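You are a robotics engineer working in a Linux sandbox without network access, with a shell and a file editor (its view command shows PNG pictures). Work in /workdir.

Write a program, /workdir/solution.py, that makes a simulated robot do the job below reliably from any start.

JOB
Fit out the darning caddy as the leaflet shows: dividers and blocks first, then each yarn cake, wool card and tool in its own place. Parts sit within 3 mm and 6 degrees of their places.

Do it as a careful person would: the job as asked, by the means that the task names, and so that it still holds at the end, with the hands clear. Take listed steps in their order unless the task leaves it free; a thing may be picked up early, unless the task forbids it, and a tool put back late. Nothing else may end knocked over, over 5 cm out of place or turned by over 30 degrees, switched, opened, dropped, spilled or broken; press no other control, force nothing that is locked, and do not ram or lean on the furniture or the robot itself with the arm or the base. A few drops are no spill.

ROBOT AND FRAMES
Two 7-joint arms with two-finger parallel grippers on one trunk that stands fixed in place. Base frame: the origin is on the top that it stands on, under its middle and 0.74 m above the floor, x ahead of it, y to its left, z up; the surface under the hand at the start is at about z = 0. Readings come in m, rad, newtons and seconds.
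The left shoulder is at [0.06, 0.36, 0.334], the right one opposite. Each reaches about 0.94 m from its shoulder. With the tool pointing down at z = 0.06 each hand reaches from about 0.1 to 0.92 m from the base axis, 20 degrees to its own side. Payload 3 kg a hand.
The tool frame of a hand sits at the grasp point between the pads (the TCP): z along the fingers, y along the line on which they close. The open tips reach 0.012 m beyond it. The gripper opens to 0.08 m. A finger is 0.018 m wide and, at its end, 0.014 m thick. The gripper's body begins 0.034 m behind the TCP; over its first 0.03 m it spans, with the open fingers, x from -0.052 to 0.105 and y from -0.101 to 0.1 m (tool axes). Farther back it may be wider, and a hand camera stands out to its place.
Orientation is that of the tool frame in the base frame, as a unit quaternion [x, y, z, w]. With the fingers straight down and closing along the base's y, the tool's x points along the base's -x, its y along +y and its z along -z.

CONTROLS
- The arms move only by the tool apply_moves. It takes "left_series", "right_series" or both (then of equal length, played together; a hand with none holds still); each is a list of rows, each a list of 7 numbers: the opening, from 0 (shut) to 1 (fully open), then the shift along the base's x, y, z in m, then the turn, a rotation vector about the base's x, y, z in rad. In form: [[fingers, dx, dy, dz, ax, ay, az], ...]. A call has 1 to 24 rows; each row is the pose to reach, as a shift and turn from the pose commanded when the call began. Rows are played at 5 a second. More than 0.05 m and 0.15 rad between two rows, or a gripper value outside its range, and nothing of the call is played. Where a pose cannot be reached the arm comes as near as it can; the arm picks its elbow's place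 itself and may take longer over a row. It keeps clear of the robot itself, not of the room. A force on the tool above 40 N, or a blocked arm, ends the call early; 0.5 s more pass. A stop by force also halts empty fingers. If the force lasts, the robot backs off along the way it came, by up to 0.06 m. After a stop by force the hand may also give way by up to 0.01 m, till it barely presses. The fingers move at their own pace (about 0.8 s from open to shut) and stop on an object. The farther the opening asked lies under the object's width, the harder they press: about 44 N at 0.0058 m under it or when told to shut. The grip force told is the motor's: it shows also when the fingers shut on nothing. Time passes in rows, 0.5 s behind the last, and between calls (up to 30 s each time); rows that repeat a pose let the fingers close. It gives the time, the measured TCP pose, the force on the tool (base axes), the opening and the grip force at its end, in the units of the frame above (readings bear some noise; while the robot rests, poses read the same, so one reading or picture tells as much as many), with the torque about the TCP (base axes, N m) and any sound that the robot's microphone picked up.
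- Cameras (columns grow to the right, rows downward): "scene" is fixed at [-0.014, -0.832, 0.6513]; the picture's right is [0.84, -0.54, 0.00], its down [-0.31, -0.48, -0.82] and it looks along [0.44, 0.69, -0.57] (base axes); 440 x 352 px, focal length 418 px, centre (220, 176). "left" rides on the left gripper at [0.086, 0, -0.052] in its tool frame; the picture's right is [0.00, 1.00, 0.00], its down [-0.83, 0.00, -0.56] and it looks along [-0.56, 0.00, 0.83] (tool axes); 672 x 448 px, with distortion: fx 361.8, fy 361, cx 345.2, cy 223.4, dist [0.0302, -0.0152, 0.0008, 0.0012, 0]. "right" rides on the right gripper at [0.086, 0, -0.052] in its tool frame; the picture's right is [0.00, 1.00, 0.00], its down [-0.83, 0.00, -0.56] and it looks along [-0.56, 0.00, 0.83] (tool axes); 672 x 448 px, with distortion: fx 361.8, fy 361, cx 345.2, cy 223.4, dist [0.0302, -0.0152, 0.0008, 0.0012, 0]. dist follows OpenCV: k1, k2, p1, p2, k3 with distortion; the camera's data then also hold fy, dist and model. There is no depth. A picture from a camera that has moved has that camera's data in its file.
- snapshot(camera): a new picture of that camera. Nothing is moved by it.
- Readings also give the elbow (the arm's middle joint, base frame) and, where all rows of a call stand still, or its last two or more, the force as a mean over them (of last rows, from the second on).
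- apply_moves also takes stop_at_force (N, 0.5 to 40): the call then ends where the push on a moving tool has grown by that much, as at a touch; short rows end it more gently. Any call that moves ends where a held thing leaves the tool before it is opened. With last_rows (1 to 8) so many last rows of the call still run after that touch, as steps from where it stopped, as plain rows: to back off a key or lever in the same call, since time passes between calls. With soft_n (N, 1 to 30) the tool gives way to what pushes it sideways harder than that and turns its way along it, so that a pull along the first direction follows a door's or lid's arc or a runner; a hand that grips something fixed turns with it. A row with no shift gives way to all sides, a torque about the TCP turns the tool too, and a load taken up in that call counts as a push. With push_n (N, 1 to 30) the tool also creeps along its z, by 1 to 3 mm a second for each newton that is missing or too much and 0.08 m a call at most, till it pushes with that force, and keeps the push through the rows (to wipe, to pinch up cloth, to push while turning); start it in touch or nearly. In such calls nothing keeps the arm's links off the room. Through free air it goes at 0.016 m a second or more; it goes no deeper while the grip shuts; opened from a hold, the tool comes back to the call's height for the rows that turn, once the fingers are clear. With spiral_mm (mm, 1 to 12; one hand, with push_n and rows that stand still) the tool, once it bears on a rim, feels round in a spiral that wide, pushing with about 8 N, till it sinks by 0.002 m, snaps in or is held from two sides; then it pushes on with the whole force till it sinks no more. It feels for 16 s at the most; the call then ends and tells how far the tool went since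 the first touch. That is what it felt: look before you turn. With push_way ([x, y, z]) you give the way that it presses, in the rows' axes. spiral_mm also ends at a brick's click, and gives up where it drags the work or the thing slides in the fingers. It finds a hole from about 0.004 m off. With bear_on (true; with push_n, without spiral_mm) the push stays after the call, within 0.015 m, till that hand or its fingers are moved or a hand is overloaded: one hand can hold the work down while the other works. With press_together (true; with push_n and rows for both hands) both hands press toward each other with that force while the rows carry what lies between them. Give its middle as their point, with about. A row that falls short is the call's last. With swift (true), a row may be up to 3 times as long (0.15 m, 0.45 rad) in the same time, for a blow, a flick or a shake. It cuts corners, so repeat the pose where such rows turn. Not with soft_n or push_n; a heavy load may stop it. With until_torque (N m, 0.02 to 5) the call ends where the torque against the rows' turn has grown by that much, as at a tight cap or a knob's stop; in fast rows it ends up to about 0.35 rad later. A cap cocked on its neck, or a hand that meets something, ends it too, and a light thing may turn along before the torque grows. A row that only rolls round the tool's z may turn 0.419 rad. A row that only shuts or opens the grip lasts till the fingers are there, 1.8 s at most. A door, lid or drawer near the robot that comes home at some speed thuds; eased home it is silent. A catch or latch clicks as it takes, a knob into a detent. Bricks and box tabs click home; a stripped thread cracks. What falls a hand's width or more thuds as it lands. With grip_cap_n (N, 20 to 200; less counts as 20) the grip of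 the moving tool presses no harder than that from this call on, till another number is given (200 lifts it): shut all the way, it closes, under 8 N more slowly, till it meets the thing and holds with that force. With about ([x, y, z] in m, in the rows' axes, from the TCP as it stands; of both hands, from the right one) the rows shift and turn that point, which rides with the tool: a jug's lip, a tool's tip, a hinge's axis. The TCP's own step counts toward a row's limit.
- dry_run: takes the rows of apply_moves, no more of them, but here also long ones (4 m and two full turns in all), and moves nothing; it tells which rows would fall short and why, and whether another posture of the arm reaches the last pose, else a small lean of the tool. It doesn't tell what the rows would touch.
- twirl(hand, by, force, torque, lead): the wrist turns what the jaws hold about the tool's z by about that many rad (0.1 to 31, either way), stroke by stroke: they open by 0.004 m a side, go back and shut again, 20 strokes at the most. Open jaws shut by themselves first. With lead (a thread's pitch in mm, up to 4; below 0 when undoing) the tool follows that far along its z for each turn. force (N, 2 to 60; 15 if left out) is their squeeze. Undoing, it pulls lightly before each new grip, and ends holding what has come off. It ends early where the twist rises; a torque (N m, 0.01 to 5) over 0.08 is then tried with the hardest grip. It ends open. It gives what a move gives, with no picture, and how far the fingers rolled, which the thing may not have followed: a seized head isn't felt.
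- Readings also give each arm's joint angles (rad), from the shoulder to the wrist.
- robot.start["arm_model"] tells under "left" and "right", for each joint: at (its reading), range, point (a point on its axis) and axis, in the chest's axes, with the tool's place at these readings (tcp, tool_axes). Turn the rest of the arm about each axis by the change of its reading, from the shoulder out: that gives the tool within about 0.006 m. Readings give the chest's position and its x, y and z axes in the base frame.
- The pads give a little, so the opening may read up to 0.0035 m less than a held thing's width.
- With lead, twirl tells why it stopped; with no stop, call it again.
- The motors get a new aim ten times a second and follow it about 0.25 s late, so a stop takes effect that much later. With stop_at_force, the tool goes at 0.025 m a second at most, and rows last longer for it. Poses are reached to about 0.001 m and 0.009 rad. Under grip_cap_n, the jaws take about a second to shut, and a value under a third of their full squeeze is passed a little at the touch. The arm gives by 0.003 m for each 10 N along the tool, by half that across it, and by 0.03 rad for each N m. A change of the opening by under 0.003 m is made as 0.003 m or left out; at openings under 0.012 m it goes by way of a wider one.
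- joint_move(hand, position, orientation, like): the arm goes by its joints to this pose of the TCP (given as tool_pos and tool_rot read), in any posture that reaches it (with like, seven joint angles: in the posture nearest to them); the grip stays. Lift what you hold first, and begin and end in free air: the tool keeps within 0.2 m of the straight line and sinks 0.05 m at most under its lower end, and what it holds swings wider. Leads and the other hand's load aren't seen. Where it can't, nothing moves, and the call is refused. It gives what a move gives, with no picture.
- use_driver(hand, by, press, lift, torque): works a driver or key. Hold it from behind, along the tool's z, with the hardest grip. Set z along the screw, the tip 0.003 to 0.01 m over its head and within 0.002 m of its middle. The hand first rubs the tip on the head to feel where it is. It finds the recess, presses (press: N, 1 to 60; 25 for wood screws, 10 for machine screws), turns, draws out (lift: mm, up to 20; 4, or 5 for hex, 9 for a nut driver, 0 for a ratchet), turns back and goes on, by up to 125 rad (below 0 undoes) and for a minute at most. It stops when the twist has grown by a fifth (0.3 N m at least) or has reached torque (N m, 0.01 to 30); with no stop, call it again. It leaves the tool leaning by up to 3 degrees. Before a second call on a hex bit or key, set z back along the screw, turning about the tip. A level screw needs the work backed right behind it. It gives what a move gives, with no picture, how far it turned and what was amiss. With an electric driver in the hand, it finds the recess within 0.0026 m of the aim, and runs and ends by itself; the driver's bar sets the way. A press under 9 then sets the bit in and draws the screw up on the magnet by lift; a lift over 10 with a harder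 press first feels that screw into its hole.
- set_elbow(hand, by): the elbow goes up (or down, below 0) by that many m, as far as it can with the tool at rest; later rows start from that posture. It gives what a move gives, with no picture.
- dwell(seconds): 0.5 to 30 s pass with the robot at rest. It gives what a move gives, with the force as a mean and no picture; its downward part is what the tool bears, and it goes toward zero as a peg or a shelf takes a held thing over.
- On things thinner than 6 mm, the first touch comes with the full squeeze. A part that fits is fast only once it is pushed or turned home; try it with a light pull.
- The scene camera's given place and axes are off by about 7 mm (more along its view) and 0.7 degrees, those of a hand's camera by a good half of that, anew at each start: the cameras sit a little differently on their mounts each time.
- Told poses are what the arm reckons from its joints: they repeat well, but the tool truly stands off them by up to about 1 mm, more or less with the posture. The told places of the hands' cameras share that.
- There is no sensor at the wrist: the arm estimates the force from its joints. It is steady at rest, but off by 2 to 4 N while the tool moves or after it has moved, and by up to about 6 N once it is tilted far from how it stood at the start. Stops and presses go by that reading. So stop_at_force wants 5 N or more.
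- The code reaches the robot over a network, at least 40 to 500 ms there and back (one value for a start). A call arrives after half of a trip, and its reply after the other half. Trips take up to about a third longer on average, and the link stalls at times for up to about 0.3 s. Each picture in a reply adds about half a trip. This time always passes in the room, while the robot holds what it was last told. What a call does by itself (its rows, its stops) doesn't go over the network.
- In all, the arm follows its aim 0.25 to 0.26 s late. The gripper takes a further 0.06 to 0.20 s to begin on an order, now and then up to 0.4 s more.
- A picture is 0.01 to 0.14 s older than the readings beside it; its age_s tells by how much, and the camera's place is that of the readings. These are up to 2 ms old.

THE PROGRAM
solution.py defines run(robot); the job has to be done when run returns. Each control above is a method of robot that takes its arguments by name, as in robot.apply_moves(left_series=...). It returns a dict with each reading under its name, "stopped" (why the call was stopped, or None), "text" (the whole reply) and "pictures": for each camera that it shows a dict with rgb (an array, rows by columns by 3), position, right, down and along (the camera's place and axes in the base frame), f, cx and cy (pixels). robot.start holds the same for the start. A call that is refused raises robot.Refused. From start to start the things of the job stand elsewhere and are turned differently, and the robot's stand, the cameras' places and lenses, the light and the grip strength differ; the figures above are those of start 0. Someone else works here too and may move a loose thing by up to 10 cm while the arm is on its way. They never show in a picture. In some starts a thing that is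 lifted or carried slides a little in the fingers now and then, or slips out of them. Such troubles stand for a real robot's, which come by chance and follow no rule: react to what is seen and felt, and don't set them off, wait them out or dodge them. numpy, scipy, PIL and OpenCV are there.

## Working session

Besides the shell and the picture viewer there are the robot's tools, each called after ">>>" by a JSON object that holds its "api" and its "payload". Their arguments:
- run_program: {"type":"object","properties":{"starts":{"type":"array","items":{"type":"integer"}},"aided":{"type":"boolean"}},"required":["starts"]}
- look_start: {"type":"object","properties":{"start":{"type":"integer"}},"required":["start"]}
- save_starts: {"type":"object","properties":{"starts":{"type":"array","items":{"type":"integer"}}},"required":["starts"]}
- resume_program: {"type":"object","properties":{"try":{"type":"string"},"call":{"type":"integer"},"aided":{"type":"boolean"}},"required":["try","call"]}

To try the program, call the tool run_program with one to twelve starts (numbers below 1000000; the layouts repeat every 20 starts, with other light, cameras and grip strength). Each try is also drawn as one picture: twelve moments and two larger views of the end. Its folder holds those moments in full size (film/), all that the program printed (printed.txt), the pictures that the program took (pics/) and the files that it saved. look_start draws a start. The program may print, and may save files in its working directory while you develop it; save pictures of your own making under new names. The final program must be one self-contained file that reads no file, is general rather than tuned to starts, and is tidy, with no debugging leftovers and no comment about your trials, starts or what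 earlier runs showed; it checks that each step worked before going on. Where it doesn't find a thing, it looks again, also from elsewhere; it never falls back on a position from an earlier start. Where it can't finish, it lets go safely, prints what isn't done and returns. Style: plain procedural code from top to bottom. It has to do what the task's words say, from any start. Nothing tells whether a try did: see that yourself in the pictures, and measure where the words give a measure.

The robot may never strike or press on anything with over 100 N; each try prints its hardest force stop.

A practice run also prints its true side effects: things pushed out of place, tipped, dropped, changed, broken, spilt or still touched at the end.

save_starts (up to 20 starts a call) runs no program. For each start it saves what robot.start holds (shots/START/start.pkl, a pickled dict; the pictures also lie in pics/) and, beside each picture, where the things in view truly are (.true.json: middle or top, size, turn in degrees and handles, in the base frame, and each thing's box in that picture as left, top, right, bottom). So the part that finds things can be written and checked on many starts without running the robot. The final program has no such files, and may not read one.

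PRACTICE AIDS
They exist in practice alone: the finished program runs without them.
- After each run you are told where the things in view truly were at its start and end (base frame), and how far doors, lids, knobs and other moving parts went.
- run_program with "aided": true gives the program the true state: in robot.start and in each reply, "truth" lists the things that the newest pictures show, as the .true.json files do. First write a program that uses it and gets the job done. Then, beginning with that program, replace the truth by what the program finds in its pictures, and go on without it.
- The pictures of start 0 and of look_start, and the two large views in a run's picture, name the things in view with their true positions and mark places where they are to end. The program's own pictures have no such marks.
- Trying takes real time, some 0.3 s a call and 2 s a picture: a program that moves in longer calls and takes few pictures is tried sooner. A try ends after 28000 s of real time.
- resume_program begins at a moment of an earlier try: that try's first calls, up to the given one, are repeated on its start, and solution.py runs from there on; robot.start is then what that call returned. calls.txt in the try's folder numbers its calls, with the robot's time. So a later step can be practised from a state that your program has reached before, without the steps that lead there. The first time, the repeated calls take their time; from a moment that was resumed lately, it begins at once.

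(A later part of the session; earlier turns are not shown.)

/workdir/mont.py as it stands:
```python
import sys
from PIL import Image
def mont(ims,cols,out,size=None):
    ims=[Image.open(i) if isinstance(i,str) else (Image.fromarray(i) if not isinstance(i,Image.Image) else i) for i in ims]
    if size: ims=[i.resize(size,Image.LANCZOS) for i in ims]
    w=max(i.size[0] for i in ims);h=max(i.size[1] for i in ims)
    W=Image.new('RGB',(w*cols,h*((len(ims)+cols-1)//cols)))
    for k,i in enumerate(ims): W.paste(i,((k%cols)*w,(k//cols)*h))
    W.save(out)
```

View /workdir/v/m1.png

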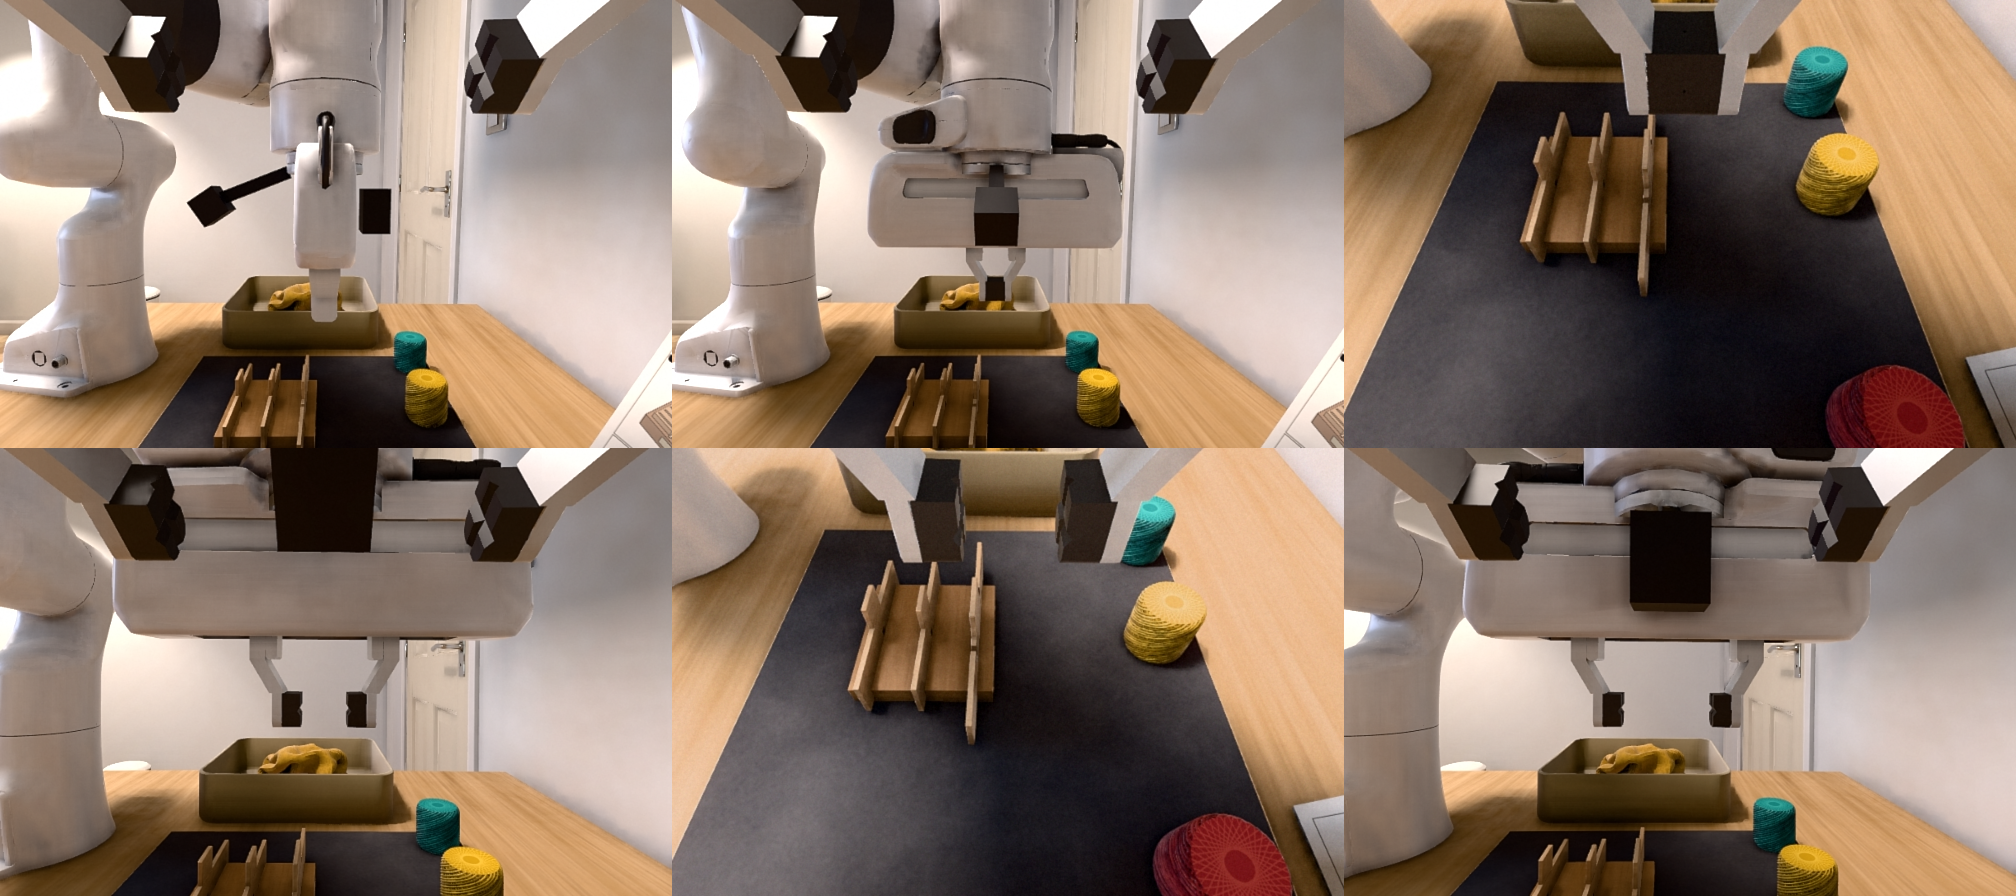

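```bash
cd /workdir; cat > exlib.txt <<'EOF'
import numpy as np, pickle, time
from scipy.spatial.transform import Rotation as Rot
DOWN = Rot.from_quat([0,1,0,0])
def ori(yaw=0., pitch=0.):
    return Rot.from_euler('z', yaw, degrees=True)*Rot.from_euler('y', pitch, degrees=True)*DOWN
def extra(r):
    return ' | '.join(l for l in r['text'].split('\n') if not l.startswith(('left_','right_','chest','t:','left joints','right joints')))
S={}; log=[]
def init(robot):
    S['robot']=robot; S['r']=robot.start; S['g']={'left':1.0,'right':1.0}; S['a']={'left':(0,0),'right':(0,0)}
def go(h,p,yaw,pitch=0,g=None,step=0.04,**kw):
    if g is not None: S['g'][h]=g
    r=S['r']; y0,p0_=S['a'][h]
    p0=np.array(r[h+'_tool_pos']); R0=Rot.from_quat(r[h+'_tool_rot'])
    d=np.array(p)-p0
    n=int(max(np.linalg.norm(d)/step,np.hypot(yaw-y0,pitch-p0_)/7.5))+1
    assert n<=24
    rows=[[float(x) for x in [S['g'][h],*(d*k/n),*(ori(y0+(yaw-y0)*k/n,p0_+(pitch-p0_)*k/n)*R0.inv()).as_rotvec()]] for k in range(1,n+1)]
    r=S['robot'].apply_moves(**{h+'_series':rows},**kw)
    e=np.linalg.norm(np.array(r[h+'_tool_pos'])-p)
    if e>0.002 or extra(r): print('move',h,np.round(p,3),yaw,pitch,r[h+'_tool_pos'],r['t'],extra(r)[:300])
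    S['r']=r; S['a'][h]=(yaw,pitch)
    return r
def grip(h,g,**kw):
    S['g'][h]=g
    r=S['robot'].apply_moves(**{h+'_series':[[g,0,0,0,0,0,0]]*2},**kw); S['r']=r
    print('grip',h,g,r[h+'_opening'],r[h+'_grip_force'],r[h+'_force'],r[h+'_tool_pos'],extra(r))
def snap(h,name):
    s=S['robot'].snapshot(camera=h); log.append((name,h,s,S['r']))
def look(h,target,dist,yaw,pitch,name):
    R=ori(yaw,pitch)
    along=R.apply([-0.56,0,0.83]); along/=np.linalg.norm(along)
    p=np.array(target)-along*dist-R.apply([0.086,0,-0.052])
    go(h,p,yaw,pitch); snap(h,name)
EOF
cat exlib.txt > solution.py; cat >> solution.py <<'EOF'
def run(robot):
    init(robot)
    C=[0.38,0.04,0.03]
    go('left',[0.42,0.50,0.30],0)
    for yaw,pitch,d in [(0,34,0.32),(0,34,0.2),(0,0,0.24),(60,0,0.24),(90,34,0.24),(120,0,0.24),(180,10,0.24),(180,34,0.26),(90,10,0.22),(0,15,0.22),(-50,10,0.24)]:
        look('right',C,d,yaw,pitch,'caddy')
    for yaw,pitch,d in [(0,30,0.17),(0,0,0.2),(70,10,0.18),(90,30,0.17)]:
        look('right',[0.485,0.03,0.05],d,yaw,pitch,'blocks')
    for yaw,pitch,d in [(90,0,0.18),(0,0,0.18),(0,30,0.18),(-40,0,0.18)]:
        look('right',[0.473,-0.235,0.05],d,yaw,pitch,'cards')
    for yaw,pitch,d in [(0,30,0.2),(0,0,0.2),(90,20,0.2),(160,0,0.2),(180,-20,0.24)]:
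        look('right',[0.345,-0.22,0.06],d,yaw,pitch,'tools')
    for yaw,pitch,d in [(180,-15,0.2),(130,0,0.2),(100,30,0.2)]:
        look('right',[0.345,-0.412,0.05],d,yaw,pitch,'mush')
    go('right',[0.45,-0.40,0.30],0)
    for yaw,pitch,d in [(0,30,0.2),(-60,10,0.2),(-90,20,0.2),(-180,0,0.2),(-130,0,0.2)]:
        look('left',[0.34,0.31,0.04],d,yaw,pitch,'rack')
    for yaw,pitch,d in [(-70,0,0.18),(0,30,0.18),(0,-25,0.22)]:
        look('left',[0.509,0.271,0.04],d,yaw,pitch,'cake')
    for yaw,pitch,d in [(0,20,0.4),(60,0,0.4)]:
        look('left',[0.42,0.62,0.03],d,yaw,pitch,'tray')
    for yaw,pitch,d in [(0,34,0.32),(0,0,0.24),(-90,20,0.24),(-180,10,0.24),(-90,0,0.24),(0,0,0.45)]:
        look('left',C,d,yaw,pitch,'caddy')
    # parts in the hand, seen by the other hand
    def show(p,yaw,z,g0,name,back):
        go('left',[p[0],p[1],0.17],yaw,0,g0); go('left',[p[0],p[1],z],yaw,step=0.02); grip('left',0.0,grip_cap_n=25); snap('left',name+'_own0')
        go('left',[p[0],p[1],0.2],yaw,step=0.02); snap('left',name+'_own')
        go('left',[0.42,0.12,0.2],0 if name!='x' else 0)
        look('right',[0.42,0.12,0.185],0.27,90,-50,name+'_side')
        look('right',[0.42,0.12,0.185],0.27,65,-35,name+'_side')
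        go('right',[0.45,-0.35,0.33],0)
        go('left',[p[0],p[1],0.2],yaw); go('left',[p[0],p[1],z+0.04],yaw); go('left',[p[0],p[1],z+0.0005],yaw,stop_at_force=8,step=0.01); grip('left',g0)
        go('left',[p[0],p[1],0.2],yaw)
    show([0.378,0.31],-90,0.061,0.25,'long',1)
    show([0.340,0.31],-90,0.059,0.25,'short',1)
    show([0.4735,-0.169],-90,0.074,0.25,'card',1)
    show([0.345,-0.154],0,0.072,0.3,'tool',1)
    show([0.345,-0.198],0,0.078,0.35,'needle',1)
    pickle.dump(log,open('log.pkl','wb'))
EOF
```

```text
(no output)
```

>>> {"api": "run_program", "payload": {"starts": [4], "aided": true}}

```text
start 4: the program crashed; ended at 61 s after 56 calls; force stops 0; side effects: none; picture: runs/005_start4/film.png
truly, at the start (base frame, m): long divider middle [0.378, 0.31, 0.039], turned -90.0 degrees; short divider middle [0.34, 0.31, 0.038], turned -90.0 degrees; short divider middle [0.302, 0.31, 0.038], turned -90.0 degrees; yarn cake middle [0.509, 0.271, 0.033], turned -16.0 degrees; yarn cake middle [0.418, 0.454, 0.033], turned -9.0 degrees; yarn cake middle [0.492, -0.087, 0.033], turned -153.0 degrees; slotted block middle [0.5, 0.07, 0.031], turned -90.0 degrees; drilled block middle [0.471, -0.008, 0.031], turned -179.0 degrees; small darning mushroom middle [0.345, -0.412, 0.051], turned 167.0 degrees; darning wool card middle [0.473, -0.301, 0.044], turned -90.0 degrees; darning wool card middle [0.473, -0.169, 0.044], turned -90.0 degrees; darning wool card middle [0.473, -0.235, 0.044], turned -90.0 degrees; short loom pick middle [0.345, -0.286, 0.058], turned -90.0 degrees; short crochet hook middle [0.345, -0.154, 0.058], turned -90.0 degrees; latch hook middle [0.345, -0.242, 0.058], turned -90.0 degrees; needle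 case middle [0.345, -0.198, 0.05], turned -90.0 degrees
truly, at the end (base frame, m): yarn cake middle [0.509, 0.271, 0.033], turned -16.0 degrees; small darning mushroom middle [0.345, -0.412, 0.051], turned 167.0 degrees; darning wool card middle [0.473, -0.301, 0.044], turned -90.0 degrees; darning wool card middle [0.473, -0.235, 0.044], turned -90.0 degrees; short loom pick middle [0.345, -0.286, 0.058], turned -90.0 degrees; short crochet hook middle [0.345, -0.154, 0.058], turned -90.0 degrees; latch hook middle [0.345, -0.242, 0.058], turned -90.0 degrees; needle case middle [0.345, -0.198, 0.05], turned -90.0 degrees; tool stand middle [0.345, -0.22, 0.023], turned -90.0 degrees; card stand middle [0.475, -0.235, 0.021], turned -90.0 degrees; darning caddy middle [0.355, 0.02, 0.028], turned -90.0 degrees
move right [ 0.339 -0.378  0.161] 100 30 [0.3512, -0.4062, 0.1624] 60.6 right hand out of reach, approached as far as the arm can: row 4 (row 4: the arm would meet the robot's body; short by 0.011 m and 0.14 rad)
Traceback (most recent call last):
  File "solution.py", line 49, in run
    go('right',[0.45,-0.40,0.30],0)
    ~~^^^^^^^^^^^^^^^^^^^^^^^^^^^^^
  File "solution.py", line 19, in go
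    r=S['robot'].apply_moves(**{h+'_series':rows},**kw)
Refused: row 1 steps farther than a row can; nothing moved
```

```bash
cd /workdir; sed -i 's/C=\[0.38,0.04,0.03\]/C=[0.36,0.02,0.03]/; s/,(100,30,0.2)\]/]/' solution.py
```

```text
(no output)
```

>>> {"api": "run_program", "payload": {"starts": [4], "aided": true}}

```text
start 4: the program ran to its end; ended at 250 s after 171 calls; force stops 0; side effects: none; picture: runs/006_start4/film.png
truly, at the start (base frame, m): long divider middle [0.378, 0.31, 0.039], turned -90.0 degrees; short divider middle [0.34, 0.31, 0.038], turned -90.0 degrees; short divider middle [0.302, 0.31, 0.038], turned -90.0 degrees; yarn cake middle [0.509, 0.271, 0.033], turned -16.0 degrees; yarn cake middle [0.418, 0.454, 0.033], turned -9.0 degrees; yarn cake middle [0.492, -0.087, 0.033], turned -153.0 degrees; slotted block middle [0.5, 0.07, 0.031], turned -90.0 degrees; drilled block middle [0.471, -0.008, 0.031], turned -179.0 degrees; small darning mushroom middle [0.345, -0.412, 0.051], turned 167.0 degrees; darning wool card middle [0.473, -0.301, 0.044], turned -90.0 degrees; darning wool card middle [0.473, -0.169, 0.044], turned -90.0 degrees; darning wool card middle [0.473, -0.235, 0.044], turned -90.0 degrees; short loom pick middle [0.345, -0.286, 0.058], turned -90.0 degrees; short crochet hook middle [0.345, -0.154, 0.058], turned -90.0 degrees; latch hook middle [0.345, -0.242, 0.058], turned -90.0 degrees; needle case middle [0.345, -0.198, 0.05], turned -90.0 degrees
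truly, at the end (base frame, m): long divider middle [0.378, 0.31, 0.039], turned -90.0 degrees; short divider middle [0.34, 0.31, 0.038], turned -90.0 degrees; short divider middle [0.302, 0.31, 0.038], turned -90.0 degrees; yarn cake middle [0.492, -0.087, 0.033], turned -153.0 degrees; slotted block middle [0.5, 0.07, 0.031], turned -90.0 degrees; drilled block middle [0.471, -0.008, 0.031], turned -179.0 degrees; small darning mushroom middle [0.345, -0.412, 0.051], turned 167.0 degrees; darning wool card middle [0.473, -0.301, 0.044], turned -90.0 degrees; darning wool card middle [0.476, -0.169, 0.044], turned -90.0 degrees; darning wool card middle [0.473, -0.235, 0.044], turned -90.0 degrees; short loom pick middle [0.345, -0.286, 0.058], turned -90.0 degrees; short crochet hook middle [0.345, -0.155, 0.058], turned -90.0 degrees; latch hook middle [0.345, -0.242, 0.058], turned -90.0 degrees; needle case middle [0.346, -0.198, 0.05], turned -90.0 degrees; tool stand middle [0.346, -0.22, 0.023], turned -90.0 degrees; card stand middle [0.475, -0.235, 0.021], turned -90.0 degrees
grip left 0.0 0.0035 24.2 [0.4, 0.8, 0.7] [0.3778, 0.3097, 0.0611] 
grip left 0.25 0.0205 0.0 [2.3, 0.0, 0.7] [0.3782, 0.3095, 0.0614] 
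move left [0.34  0.31  0.059] -90 0 [0.3405, 0.3103, 0.0777] 141.8 left hand out of reach, approached as far as the arm can: row 6 (row 6: the arm would meet the robot's body; short by 0.019 m and 0.0 rad)
grip left 0.0 0.0 22.8 [0.1, 1.9, 0.1] [0.3403, 0.3105, 0.0776] 
move left [0.34 0.31 0.06] -90 0 [0.3403, 0.3099, 0.0762] 162.1 left hand out of reach, approached as far as the arm can: row 4 (row 4: the arm would meet the robot's body; short by 0.009 m and 0.0 rad)
grip left 0.25 0.02 0.0 [0.8, -0.7, 1.5] [0.3403, 0.3099, 0.0762] 
grip left 0.0 0.0058 24.0 [-0.3, 0.6, 0.1] [0.4739, -0.1689, 0.0743] 
grip left 0.25 0.0203 0.1 [1.9, -0.5, 1.4] [0.4742, -0.169, 0.075] 
grip left 0.0 0.011 23.7 [1.4, -0.1, 2.0] [0.3453, -0.1537, 0.0719] 
grip left 0.3 0.024 0.1 [2.1, -0.9, 0.7] [0.3447, -0.1547, 0.0724] 
grip left 0.0 0.0154 25.4 [0.6, -0.4, 2.2] [0.3442, -0.1982, 0.078] 
grip left 0.35 0.0282 0.0 [1.8, 0.2, 0.0] [0.3448, -0.1981, 0.0789]
```

```bash
cd /workdir; python3 -c "
import pickle
from mont import *
L=pickle.load(open('runs/006_start4/log.pkl','rb'))
print([(i,n,h[0]) for i,(n,h,*_) in enumerate(L)])
seen={}
for n,h,s,r in L:
    for t in s['truth']: seen[t['name']]=t
for k,t in seen.items():
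    if k.split()[-1] in ('stand','caddy','rack','leaflet') or len(k.split())<2: print(t)
print(list(seen))
def im(i): return Image.fromarray(L[i][2]['pictures'][L[i][1]]['rgb']).rotate(180)
ix=[i for i,l in enumerate(L) if l[0] in ('long_own','card_own','tool_own')]+[[i for i,l in enumerate(L) if l[0]==n][0] for n in ('long_side','card_side','tool_side')]
mont([im(i) for i in ix],3,'v/m1.png')
"
```

```text
[(0, 'caddy', 'r'), (1, 'caddy', 'r'), (2, 'caddy', 'r'), (3, 'caddy', 'r'), (4, 'caddy', 'r'), (5, 'caddy', 'r'), (6, 'caddy', 'r'), (7, 'caddy', 'r'), (8, 'caddy', 'r'), (9, 'caddy', 'r'), (10, 'caddy', 'r'), (11, 'blocks', 'r'), (12, 'blocks', 'r'), (13, 'blocks', 'r'), (14, 'blocks', 'r'), (15, 'cards', 'r'), (16, 'cards', 'r'), (17, 'cards', 'r'), (18, 'cards', 'r'), (19, 'tools', 'r'), (20, 'tools', 'r'), (21, 'tools', 'r'), (22, 'tools', 'r'), (23, 'tools', 'r'), (24, 'mush', 'r'), (25, 'mush', 'r'), (26, 'rack', 'l'), (27, 'rack', 'l'), (28, 'rack', 'l'), (29, 'rack', 'l'), (30, 'rack', 'l'), (31, 'cake', 'l'), (32, 'cake', 'l'), (33, 'cake', 'l'), (34, 'tray', 'l'), (35, 'tray', 'l'), (36, 'caddy', 'l'), (37, 'caddy', 'l'), (38, 'caddy', 'l'), (39, 'caddy', 'l'), (40, 'caddy', 'l'), (41, 'caddy', 'l'), (42, 'long_own0', 'l'), (43, 'long_own', 'l'), (44, 'long_side', 'r'), (45, 'long_side', 'r'), (46, 'short_own0', 'l'), (47, 'short_own', 'l'), (48, 'short_side', 'r'), (49, 'short_side', 'r'), (50, 'card_own0', 'l'), (51, 'card_own', 'l'), (52, 'card_side', 'r'), (53, 'card_side', 'r'), (54, 'tool_own0', 'l'), (55, 'tool_own', 'l'), (56, 'tool_side', 'r'), (57, 'tool_side', 'r'), (58, 'needle_own0', 'l'), (59, 'needle_own', 'l'), (60, 'needle_side', 'r'), (61, 'needle_side', 'r')]
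['long divider', 'short divider', 'yarn cake', 'slotted block', 'drilled block', 'small darning mushroom', 'darning wool card', 'short loom pick', 'short crochet hook', 'latch hook', 'needle case']
```

View /workdir/v/m1.png

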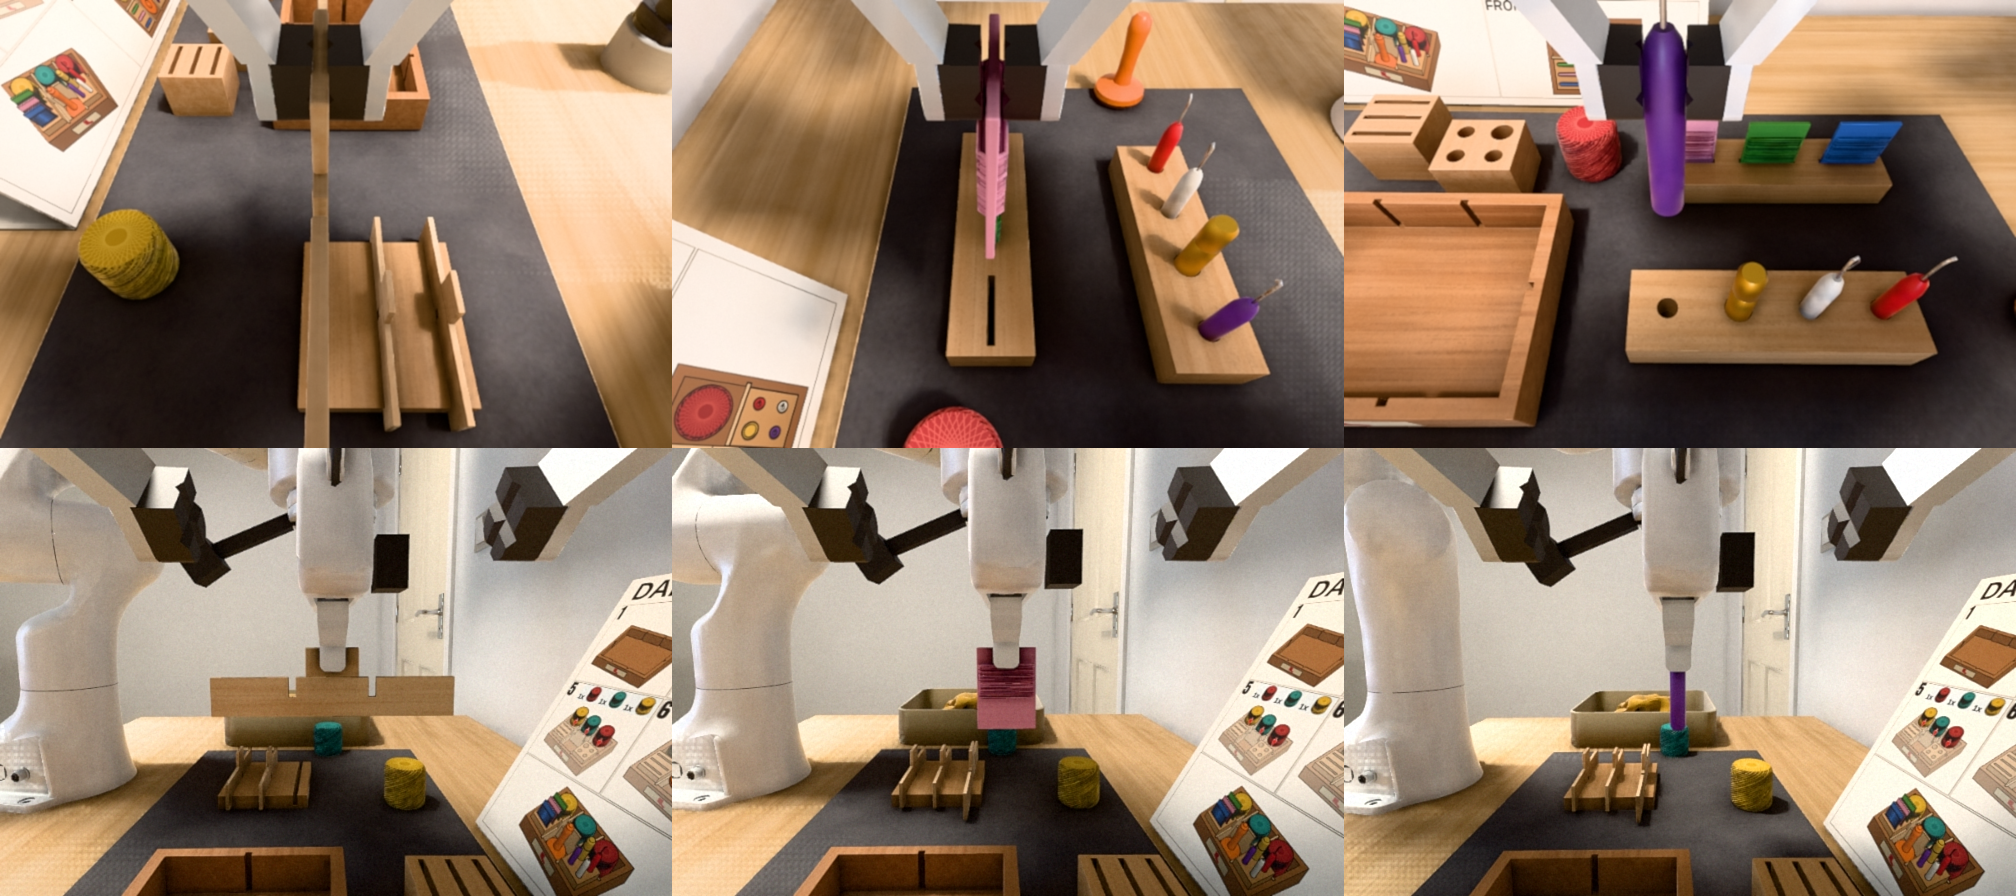

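```bash
cd /workdir; cat > meas.py <<'EOF'
import numpy as np, cv2, pickle
from scipy.spatial.transform import Rotation as Rot
from scipy.optimize import least_squares
np.set_printoptions(precision=2,suppress=True,linewidth=200)
def pose(p=(0,0,0),r=(0,0,0)):
    T=np.eye(4);T[:3,:3]=Rot.from_rotvec(r).as_matrix();T[:3,3]=p;return T
def tr(T,P): return P@T[:3,:3].T+T[:3,3]
def mkview(pic):
    R=np.column_stack([pic['right'],pic['down'],pic['along']]);u,_,v=np.linalg.svd(R);T=np.eye(4);T[:3,:3]=u@v;T[:3,3]=pic['position']
    return dict(rgb=pic['rgb'],img=cv2.GaussianBlur(pic['rgb'].astype(np.float32),(0,0),0.7),told=T,T=T.copy(),K=(pic['f'],pic.get('fy',pic['f']),pic['cx'],pic['cy']),dist=pic.get('dist',np.zeros(5)))
def proj(v,P,T=None):
    T=v['T'] if T is None else T
    Q=(P-T[:3,3])@T[:3,:3];x=Q[...,0]/Q[...,2];y=Q[...,1]/Q[...,2]
    k1,k2,p1,p2,k3=v['dist'];r=np.minimum(x*x+y*y,2);g=1+r*(k1+r*(k2+r*k3))
    fx,fy,cx,cy=v['K']
    return np.stack([fx*(x*g+2*p1*x*y+p2*(r+2*x*x))+cx,fy*(y*g+p1*(r+2*y*y)+2*p2*x*y)+cy],-1)
def hidden(c,P,boxes,eps=0.0008):
    out=np.zeros(len(P),bool)
    for T,lo,hi in boxes:
        Ti=np.linalg.inv(T);o=tr(Ti,c[None])[0];d=tr(Ti,P)-o;d[np.abs(d)<1e-9]=1e-9
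        a=(np.array(lo)+2e-4-o)/d;b=(np.array(hi)-2e-4-o)/d
        t0=np.minimum(a,b).max(1);t1=np.maximum(a,b).min(1)
        out|=(t0<t1)&(t0<1)&(t1>0)
    return out
def profiles(v,uv,n,k):
    s=np.arange(-k-1,k+1.01,0.5);t=np.stack([-n[:,1],n[:,0]],1)
    acc=0
    for a in (-2,-1,0,1,2):
        q=(uv+a*t)[:,None]+s[None,:,None]*n[:,None]
        acc=acc+cv2.remap(v['img'],q[...,0].astype(np.float32),q[...,1].astype(np.float32),cv2.INTER_CUBIC,borderMode=cv2.BORDER_REPLICATE)/5
    g=np.linalg.norm(acc[:,2:]-acc[:,:-2],axis=2)
    return s[1:-1],g
def search(v,uv,n,k):
    s,g=profiles(v,uv,n,k)
    pk=(g[:,1:-1]>=g[:,:-2])&(g[:,1:-1]>g[:,2:])
    sc=np.where(pk,np.sqrt(g[:,1:-1])*np.exp(-0.5*(s[1:-1]/(0.6*k))**2),0)
    j=sc.argmax(1)+1;i=np.arange(len(uv))
    a,b,c=g[i,j-1],g[i,j],g[i,j+1]
    return s[j]+0.25*(a-c)/np.minimum(a-2*b+c,-1e-6),b*(sc.max(1)>0)
def segs(L,step=0.003,N=None):
    P=[];D=[];I=[];NN=[]
    for k,(a,b) in enumerate(L):
        a=np.array(a,float);b=np.array(b,float);l=np.linalg.norm(b-a)
        n=N[k] if N else max(1,int(l/step));NN.append(n)
        f=(np.arange(n)+1)/(n+1)
        P.append(a+f[:,None]*(b-a));D.append(np.tile((b-a)/l,(n,1)));I+= [k]*n
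    return np.vstack(P),np.vstack(D),np.array(I),NN
def loop(pts): return [(pts[i],pts[(i+1)%len(pts)]) for i in range(len(pts))]
def rect(x0,x1,y0,y1,z): return loop([(x0,y0,z),(x1,y0,z),(x1,y1,z),(x0,y1,z)])
def boxe(x0,x1,y0,y1,z0,z1,bottom=True): return rect(x0,x1,y0,y1,z1)+(rect(x0,x1,y0,y1,z0) if bottom else [])+[((x,y,z0),(x,y,z1)) for x in (x0,x1) for y in (y0,y1)]
def circ(x,y,z,r,n=24):
    a=np.arange(n)*2*np.pi/n;e=0.01
    return [((x+r*np.cos(t-e),y+r*np.sin(t-e),z),(x+r*np.cos(t+e),y+r*np.sin(t+e),z)) for t in a]
def fingers(v,uv): return (uv[:,1]>325)&((uv[:,0]<225)|(uv[:,0]>465))
def solve(views,model,p0,free,cal,free_cal=False,pv=(0.5,0.1),ks=(10,6,4,3,2,2),out=None,extra_boxes=[]):
    """model(p) -> segments (mm, local), boxes (mm), pose"""
    p=dict(p0);nv=len(views);hands=sorted({v['hand'] for v in views})
    x=np.concatenate([[p[k] for k in free],*[cal[h] for h in hands],np.zeros(6*nv)]);nf=len(free);nh=len(hands)
    c0=x[nf:nf+6*nh].copy()
    def unpack(x):
        q=dict(p);q.update(zip(free,x[:nf]))
        Ts=[]
        for i,v in enumerate(views):
            c=x[nf+6*hands.index(v['hand']):][:6]+x[nf+6*nh+6*i:][:6]
            Ts.append(v['told']@pose(c[:3]/1000,np.radians(c[3:])))
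        return q,Ts
    for k in ks:
        q,Ts=unpack(x);L,B,M=model(q);P,D,I,N=segs(L,3.0);W=tr(M,P/1000);Dw=D@M[:3,:3].T
        obs=[]
        for v,T in zip(views,Ts):
            v['T']=T;uv=proj(v,W);t=proj(v,W+1e-4*Dw)-uv;tl=np.linalg.norm(t,axis=1);t/=tl[:,None];n=np.stack([-t[:,1],t[:,0]],1)
            ok=(uv[:,0]>6)&(uv[:,0]<665)&(uv[:,1]>6)&(uv[:,1]<441)&~fingers(v,uv)&~hidden(T[:3,3],W,[(M,np.array(a)/1000,np.array(b)/1000) for a,b in B]+extra_boxes)&(tl>0.03)
            ix=np.where(ok)[0];d,g=search(v,uv[ix],n[ix],k);w=np.clip((g-3)/15,0,1)
            obs.append((ix,uv[ix]+d[:,None]*n[ix],n[ix],w))
        def res(x):
            q,Ts=unpack(x);L,B,M=model(q);W=tr(M,segs(L,N=N)[0]/1000)
            return np.concatenate([w*((proj(v,W[ix],T)-m)*n).sum(1) for v,T,(ix,m,n,w) in zip(views,Ts,obs)])
        pri=np.concatenate([np.full(nf,1e-3),np.tile([1/4]*3+[1/0.4]*3,nh)*(1 if free_cal else 1e3),np.tile([1/pv[0]]*3+[1/pv[1]]*3,nv)])*2
        xr=np.concatenate([x[:nf],np.zeros(6*nh) if free_cal else c0,np.zeros(6*nv)])
        r=res(x);J=np.column_stack([(res(x+1e-3*e)-r)/1e-3 for e in np.eye(len(x))]);dx=np.zeros(len(x))
        for it in range(8):
            w=1/(1+((r+J@dx)/max(0.4,k/(4+it)))**2)
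            dx=np.linalg.solve(J.T@(J*w[:,None])+np.diag(pri**2),-J.T@(w*r)-pri**2*(x-xr))
        x=x+dx
    q,Ts=unpack(x);r=res(x)
    print({k:round(float(q[k]),2) for k in free},'mad',round(float(np.median(np.abs(r[r!=0]))),3))
    if free_cal:
        for i,h in enumerate(hands): cal[h]=x[nf+6*i:][:6].copy();print(h,cal[h])
        print(x[nf+6*nh:].reshape(-1,6))
    if out:
        from mont import mont
        L,B,M=model(q);W=tr(M,segs(L,N=N)[0]/1000);ims=[]
        for v,T,(ix,m,n,w) in zip(views,Ts,obs):
            uv=proj(v,W[ix],T);lo=np.maximum(uv.min(0)-15,0).astype(int);hi=(uv.max(0)+15).astype(int);c=v['rgb'][lo[1]:hi[1],lo[0]:hi[0]];z=min(640/c.shape[1],440/c.shape[0])
            im=cv2.resize(c,None,fx=z,fy=z,interpolation=cv2.INTER_CUBIC)
            for a in (uv-lo+0.5)*z-0.5: cv2.circle(im,(int(round(a[0])),int(round(a[1]))),1,(0,255,0),-1)
            ims.append(im)
        mont(ims[:6],3,out)
    return q
def place(q): return pose((q['x']/1000,q['y']/1000,q['z']/1000),(0,0,np.radians(q['yaw'])))
EOF
cat > m1.py <<'EOF'
from meas import *
L=pickle.load(open('runs/006_start4/log.pkl','rb'))
V=[]
for n,h,s,r in L:
    v=mkview(s['pictures'][h]);v['hand']=h;v['name']=n;v['r']=r;V.append(v)
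def caddy(q):
    X,Y,a,b,H,F,g,d,c,d2=[q[k] for k in 'X Y a b H F g d c d2'.split()]
    E=boxe(-X,X,-Y,Y,0,H,False)+[((x,y,F),(x,y,H)) for x in (-a,a) for y in (-b,b)]+rect(-a,a,-b,b,F)
    rim=[]
    for s in (1,-1):
        pts=[(s*a,-b,H)]
        for y in (-c,c): pts+=[(s*a,y-g,H),(s*(a+d2),y-g,H),(s*(a+d2),y+g,H),(s*a,y+g,H)];E+=[((s*a,y+t*g,F),(s*a,y+t*g,H)) for t in (1,-1)]
        pts.append((s*a,b,H));E+=list(zip(pts[:-1],pts[1:]))
        m=q['m']
        pts=[(-a,s*b,H),(m-g,s*b,H),(m-g,s*(b+d),H),(m+g,s*(b+d),H),(m+g,s*b,H),(a,s*b,H)];E+=list(zip(pts[:-1],pts[1:]))+[((m+t*g,s*b,F),(m+t*g,s*b,H)) for t in (1,-1)]
    B=[((-X,-Y,0),(X,Y,F)),((-X,-Y,0),(-a,Y,H)),((a,-Y,0),(X,Y,H)),((-X,-Y,0),(X,-b,H)),((-X,b,0),(X,Y,H))]
    return E,B,place(q)
if __name__=='__main__':
    cal={'left':np.zeros(6),'right':np.zeros(6)}
    q=dict(x=355,y=20,z=9,yaw=0,X=72,Y=98,a=62,b=88,H=38,F=6,g=2.4,d=4,d2=4,c=30,m=0)
    vs=[v for v in V if v['name']=='caddy']
    q=solve(vs,caddy,q,['x','y','yaw','X','Y','a','b'],cal,True,ks=(14,10,6))
    q=solve(vs,caddy,q,['x','y','yaw','X','Y','a','b','F','g','d','d2','c','m'],cal,True,ks=(5,4,3,2,2),out='v/m1.png')
    pickle.dump(cal,open('cal4.pkl','wb'))
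EOF
time python3 m1.py | tail -21
```

```text
 [ 0.12 -0.05 -0.1   0.01  0.05 -0.03]]
{'x': 355.8, 'y': 20.1, 'yaw': -0.03, 'X': 72.28, 'Y': 98.38, 'a': 62.36, 'b': 88.47, 'F': 8.19, 'g': 2.61, 'd': 4.02, 'd2': 4.01, 'c': 30.12, 'm': -0.05} mad 0.138
left [-0.49  2.94  0.59  0.08 -0.41 -0.11]
right [ 5.81  1.59 -1.58  0.6   0.01  0.21]
[[-0.09 -0.12 -0.1   0.04 -0.04 -0.02]
 [-0.08 -0.07 -0.37  0.03 -0.04 -0.03]
 [-0.13 -0.17 -0.12  0.01 -0.04 -0.  ]
 [ 0.29 -0.01  0.47  0.03  0.1  -0.05]
 [ 0.11  0.31 -0.34 -0.02  0.04 -0.  ]
 [ 0.02  0.16  0.29 -0.03  0.04 -0.02]
 [ 0.08  0.13  0.12 -0.08  0.04  0.01]
 [-0.01  0.07 -0.02 -0.01  0.01  0.06]
 [ 0.08  0.07  0.48  0.02  0.01  0.08]
 [ 0.06 -0.16 -0.05  0.03 -0.03  0.04]
 [-0.23 -0.2  -0.39  0.01 -0.08 -0.06]
 [-0.58 -0.02 -0.37  0.02 -0.14 -0.04]
 [-0.16  0.18  0.43  0.03 -0.01 -0.04]
 [ 0.34  0.01  0.01 -0.    0.04  0.  ]
 [ 0.16 -0.54 -0.3   0.04  0.04  0.03]
 [ 0.07  0.21  0.09 -0.04 -0.02  0.07]
 [ 0.16  0.21  0.15 -0.05  0.06 -0.03]]
real	0m5.068s
user	0m5.932s
sys	0m0.484s
```

View /workdir/v/m1.png

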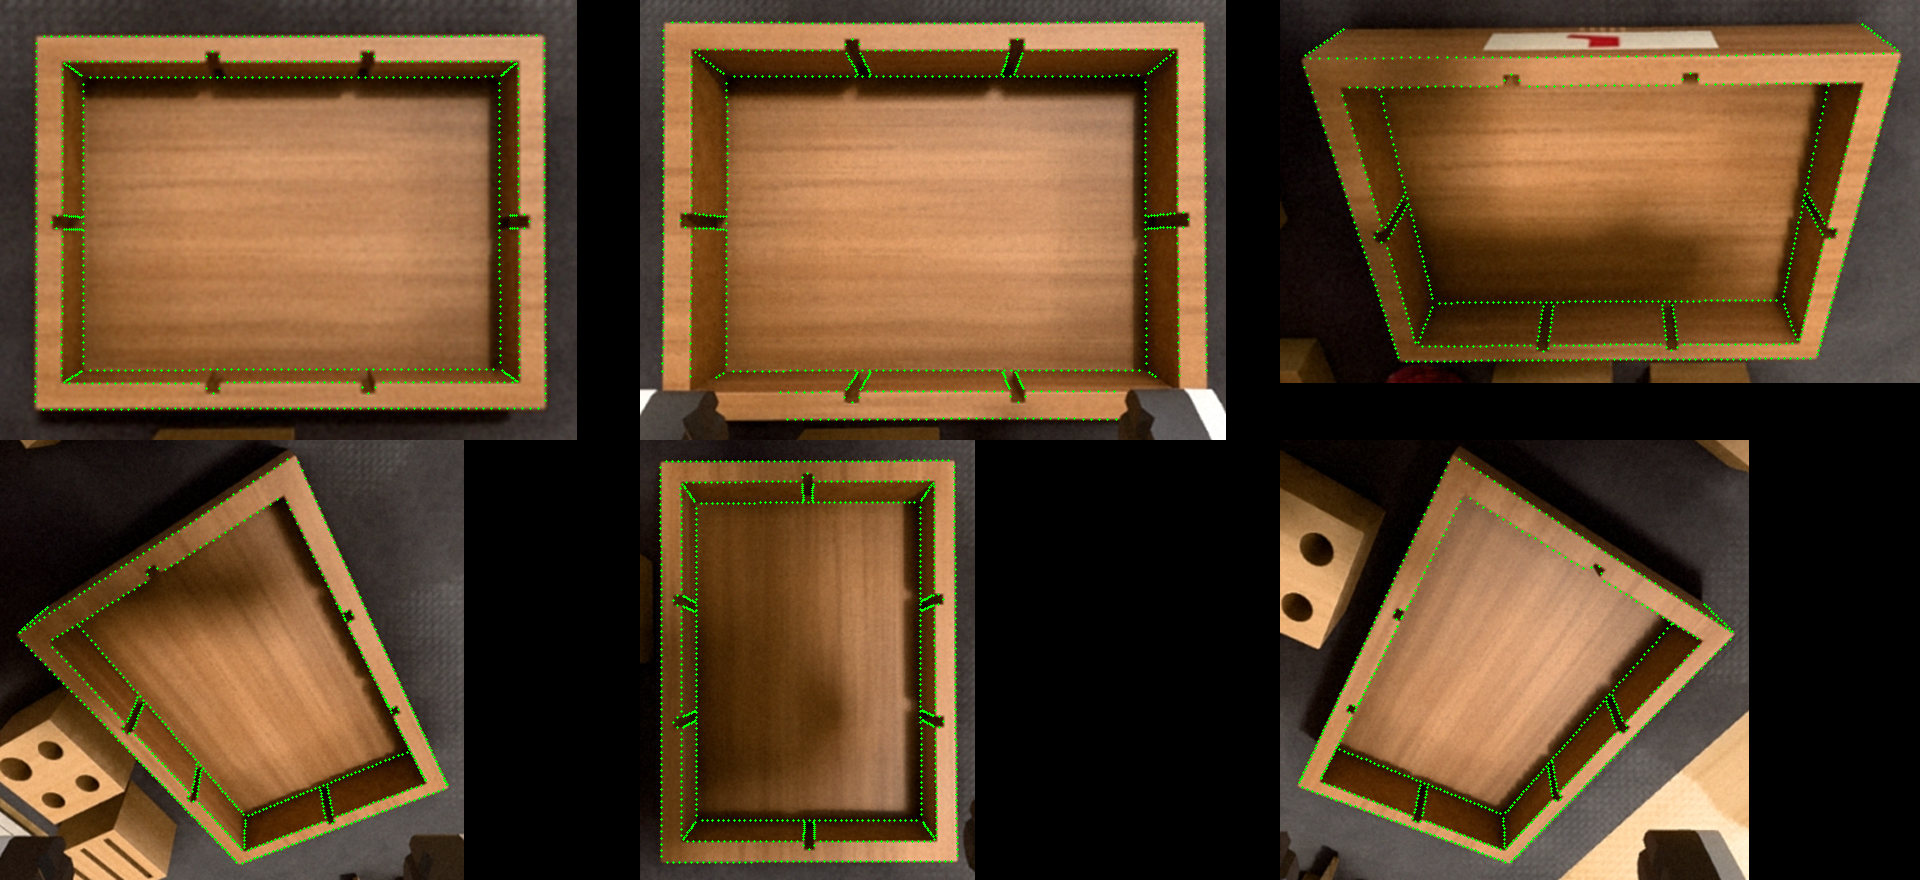

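```bash
cd /workdir; cat > m2.py <<'EOF'
from m1 import *
import sys
cal=pickle.load(open('cal4.pkl','rb'))
q=dict(x=355.5,y=20,z=9,yaw=0,X=72,Y=98,a=62,b=88,H=38,F=8,g=2.6,d=4,d2=4,c=30,m=0)
import io,contextlib
with contextlib.redirect_stdout(io.StringIO()):
    q=solve([v for v in V if v['name']=='caddy'],caddy,q,['x','y','yaw'],cal,True,ks=(4,3,2,2))
print(q,cal)
pickle.dump(cal,open('cal4b.pkl','wb'))
def slotted(q):
    X,Y,H=q['X'],q['Y'],q['H'];E=boxe(-X,X,-Y,Y,0,H,False)
    for k in (-1,0,1): E+=rect(k*q['p']+q['m']-q['w'],k*q['p']+q['m']+q['w'],-q['l'],q['l'],H)
    return E,[((-X,-Y,0),(X,Y,H))],place(q)
vs=[v for v in V if v['name']=='blocks']
solve(vs,slotted,dict(x=500,y=70,z=9,yaw=0,X=29,Y=27,H=44,p=19,w=2.1,l=22.6,m=0),['x','y','yaw','X','Y','p','w','l','m'],cal,ks=(5,3,2,2))
def drilled(q):
    X,Y,H=q['X'],q['Y'],q['H'];E=boxe(-X,X,-Y,Y,0,H,False)
    for i in range(4): E+=circ(q[f'x{i}'],q[f'y{i}'],H,q[f'r{i}'])
    return E,[((-X,-Y,0),(X,Y,H))],place(q)
q=dict(x=471,y=-8,z=9,yaw=-89,X=29,Y=27,H=44)
for i,(a,b) in enumerate([(1,1),(1,-1),(-1,1),(-1,-1)]): q.update({f'x{i}':14*a,f'y{i}':13.5*b,f'r{i}':8.6 if i==0 else 6.6})
solve(vs,drilled,q,[k for k in q if k not in 'zH'],cal,ks=(6,4,3,2,2),out='v/m1.png')
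def rack(q):
    E=boxe(-q['X'],q['X'],-q['Y'],q['Y'],0,q['H']);B=[((-q['X'],-q['Y'],0),(q['X'],q['Y'],q['H']))]
    for i,(l,t,h,tt) in enumerate([(q['l0'],q['t0'],q['h0'],q['tt0']),(q['l1'],q['t1'],q['h1'],q['tt1']),(q['l1'],q['t1'],q['h1'],q['tt1'])]):
        x=q[f'p{i}'];w=q['w']
        E+=boxe(x-w,x+w,-l,l,4,4+h)+boxe(x-w,x+w,-t,t,4+h,4+tt,False);B+=[((x-w,-l,4),(x+w,l,4+h)),((x-w,-t,4),(x+w,t,4+tt))]
    return E,B,place(q)
q=dict(x=340,y=310,z=9,yaw=0,X=52,Y=60,H=17,l0=91.5,l1=65.5,t0=20,t1=14,h0=30,h1=30,tt0=52,tt1=50,p0=38,p1=0,p2=-38,w=2)
solve([v for v in V if v['name']=='rack'],rack,q,[k for k in q if k not in('z','p1')],cal,ks=(6,5,4,3,2,2),out='v/m2.png')
EOF
python3 m2.py
```

```text
{'x': np.float64(355.8092627276496), 'y': np.float64(20.101285017071735), 'z': 9, 'yaw': np.float64(-0.00018726932340549645), 'X': 72, 'Y': 98, 'a': 62, 'b': 88, 'H': 38, 'F': 8, 'g': 2.6, 'd': 4, 'd2': 4, 'c': 30, 'm': 0} {'left': array([-0.54,  2.99,  1.72,  0.09, -0.4 , -0.13]), 'right': array([ 5.74,  1.6 , -0.52,  0.6 ,  0.02,  0.18])}
{'x': 501.22, 'y': 69.99, 'yaw': -0.02, 'X': 29.2, 'Y': 27.18, 'p': 19.03, 'w': 2.22, 'l': 22.89, 'm': 0.0} mad 0.097
{'x': 472.18, 'y': -8.08, 'yaw': -89.47, 'X': 29.19, 'Y': 27.25, 'x0': 13.95, 'y0': 12.97, 'r0': 8.54, 'x1': 13.94, 'y1': -13.05, 'r1': 6.46, 'x2': -13.98, 'y2': 12.99, 'r2': 6.44, 'x3': -14.04, 'y3': -13.09, 'r3': 6.47} mad 0.1
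{'x': 340.23, 'y': 310.51, 'yaw': -0.13, 'X': 52.1, 'Y': 61.13, 'H': 15.77, 'l0': 91.05, 'l1': 65.2, 't0': 19.75, 't1': 12.56, 'h0': 29.95, 'h1': 29.85, 'tt0': 51.68, 'tt1': 49.7, 'p0': 38.0, 'p2': -37.99, 'w': 2.02} mad 0.158
```

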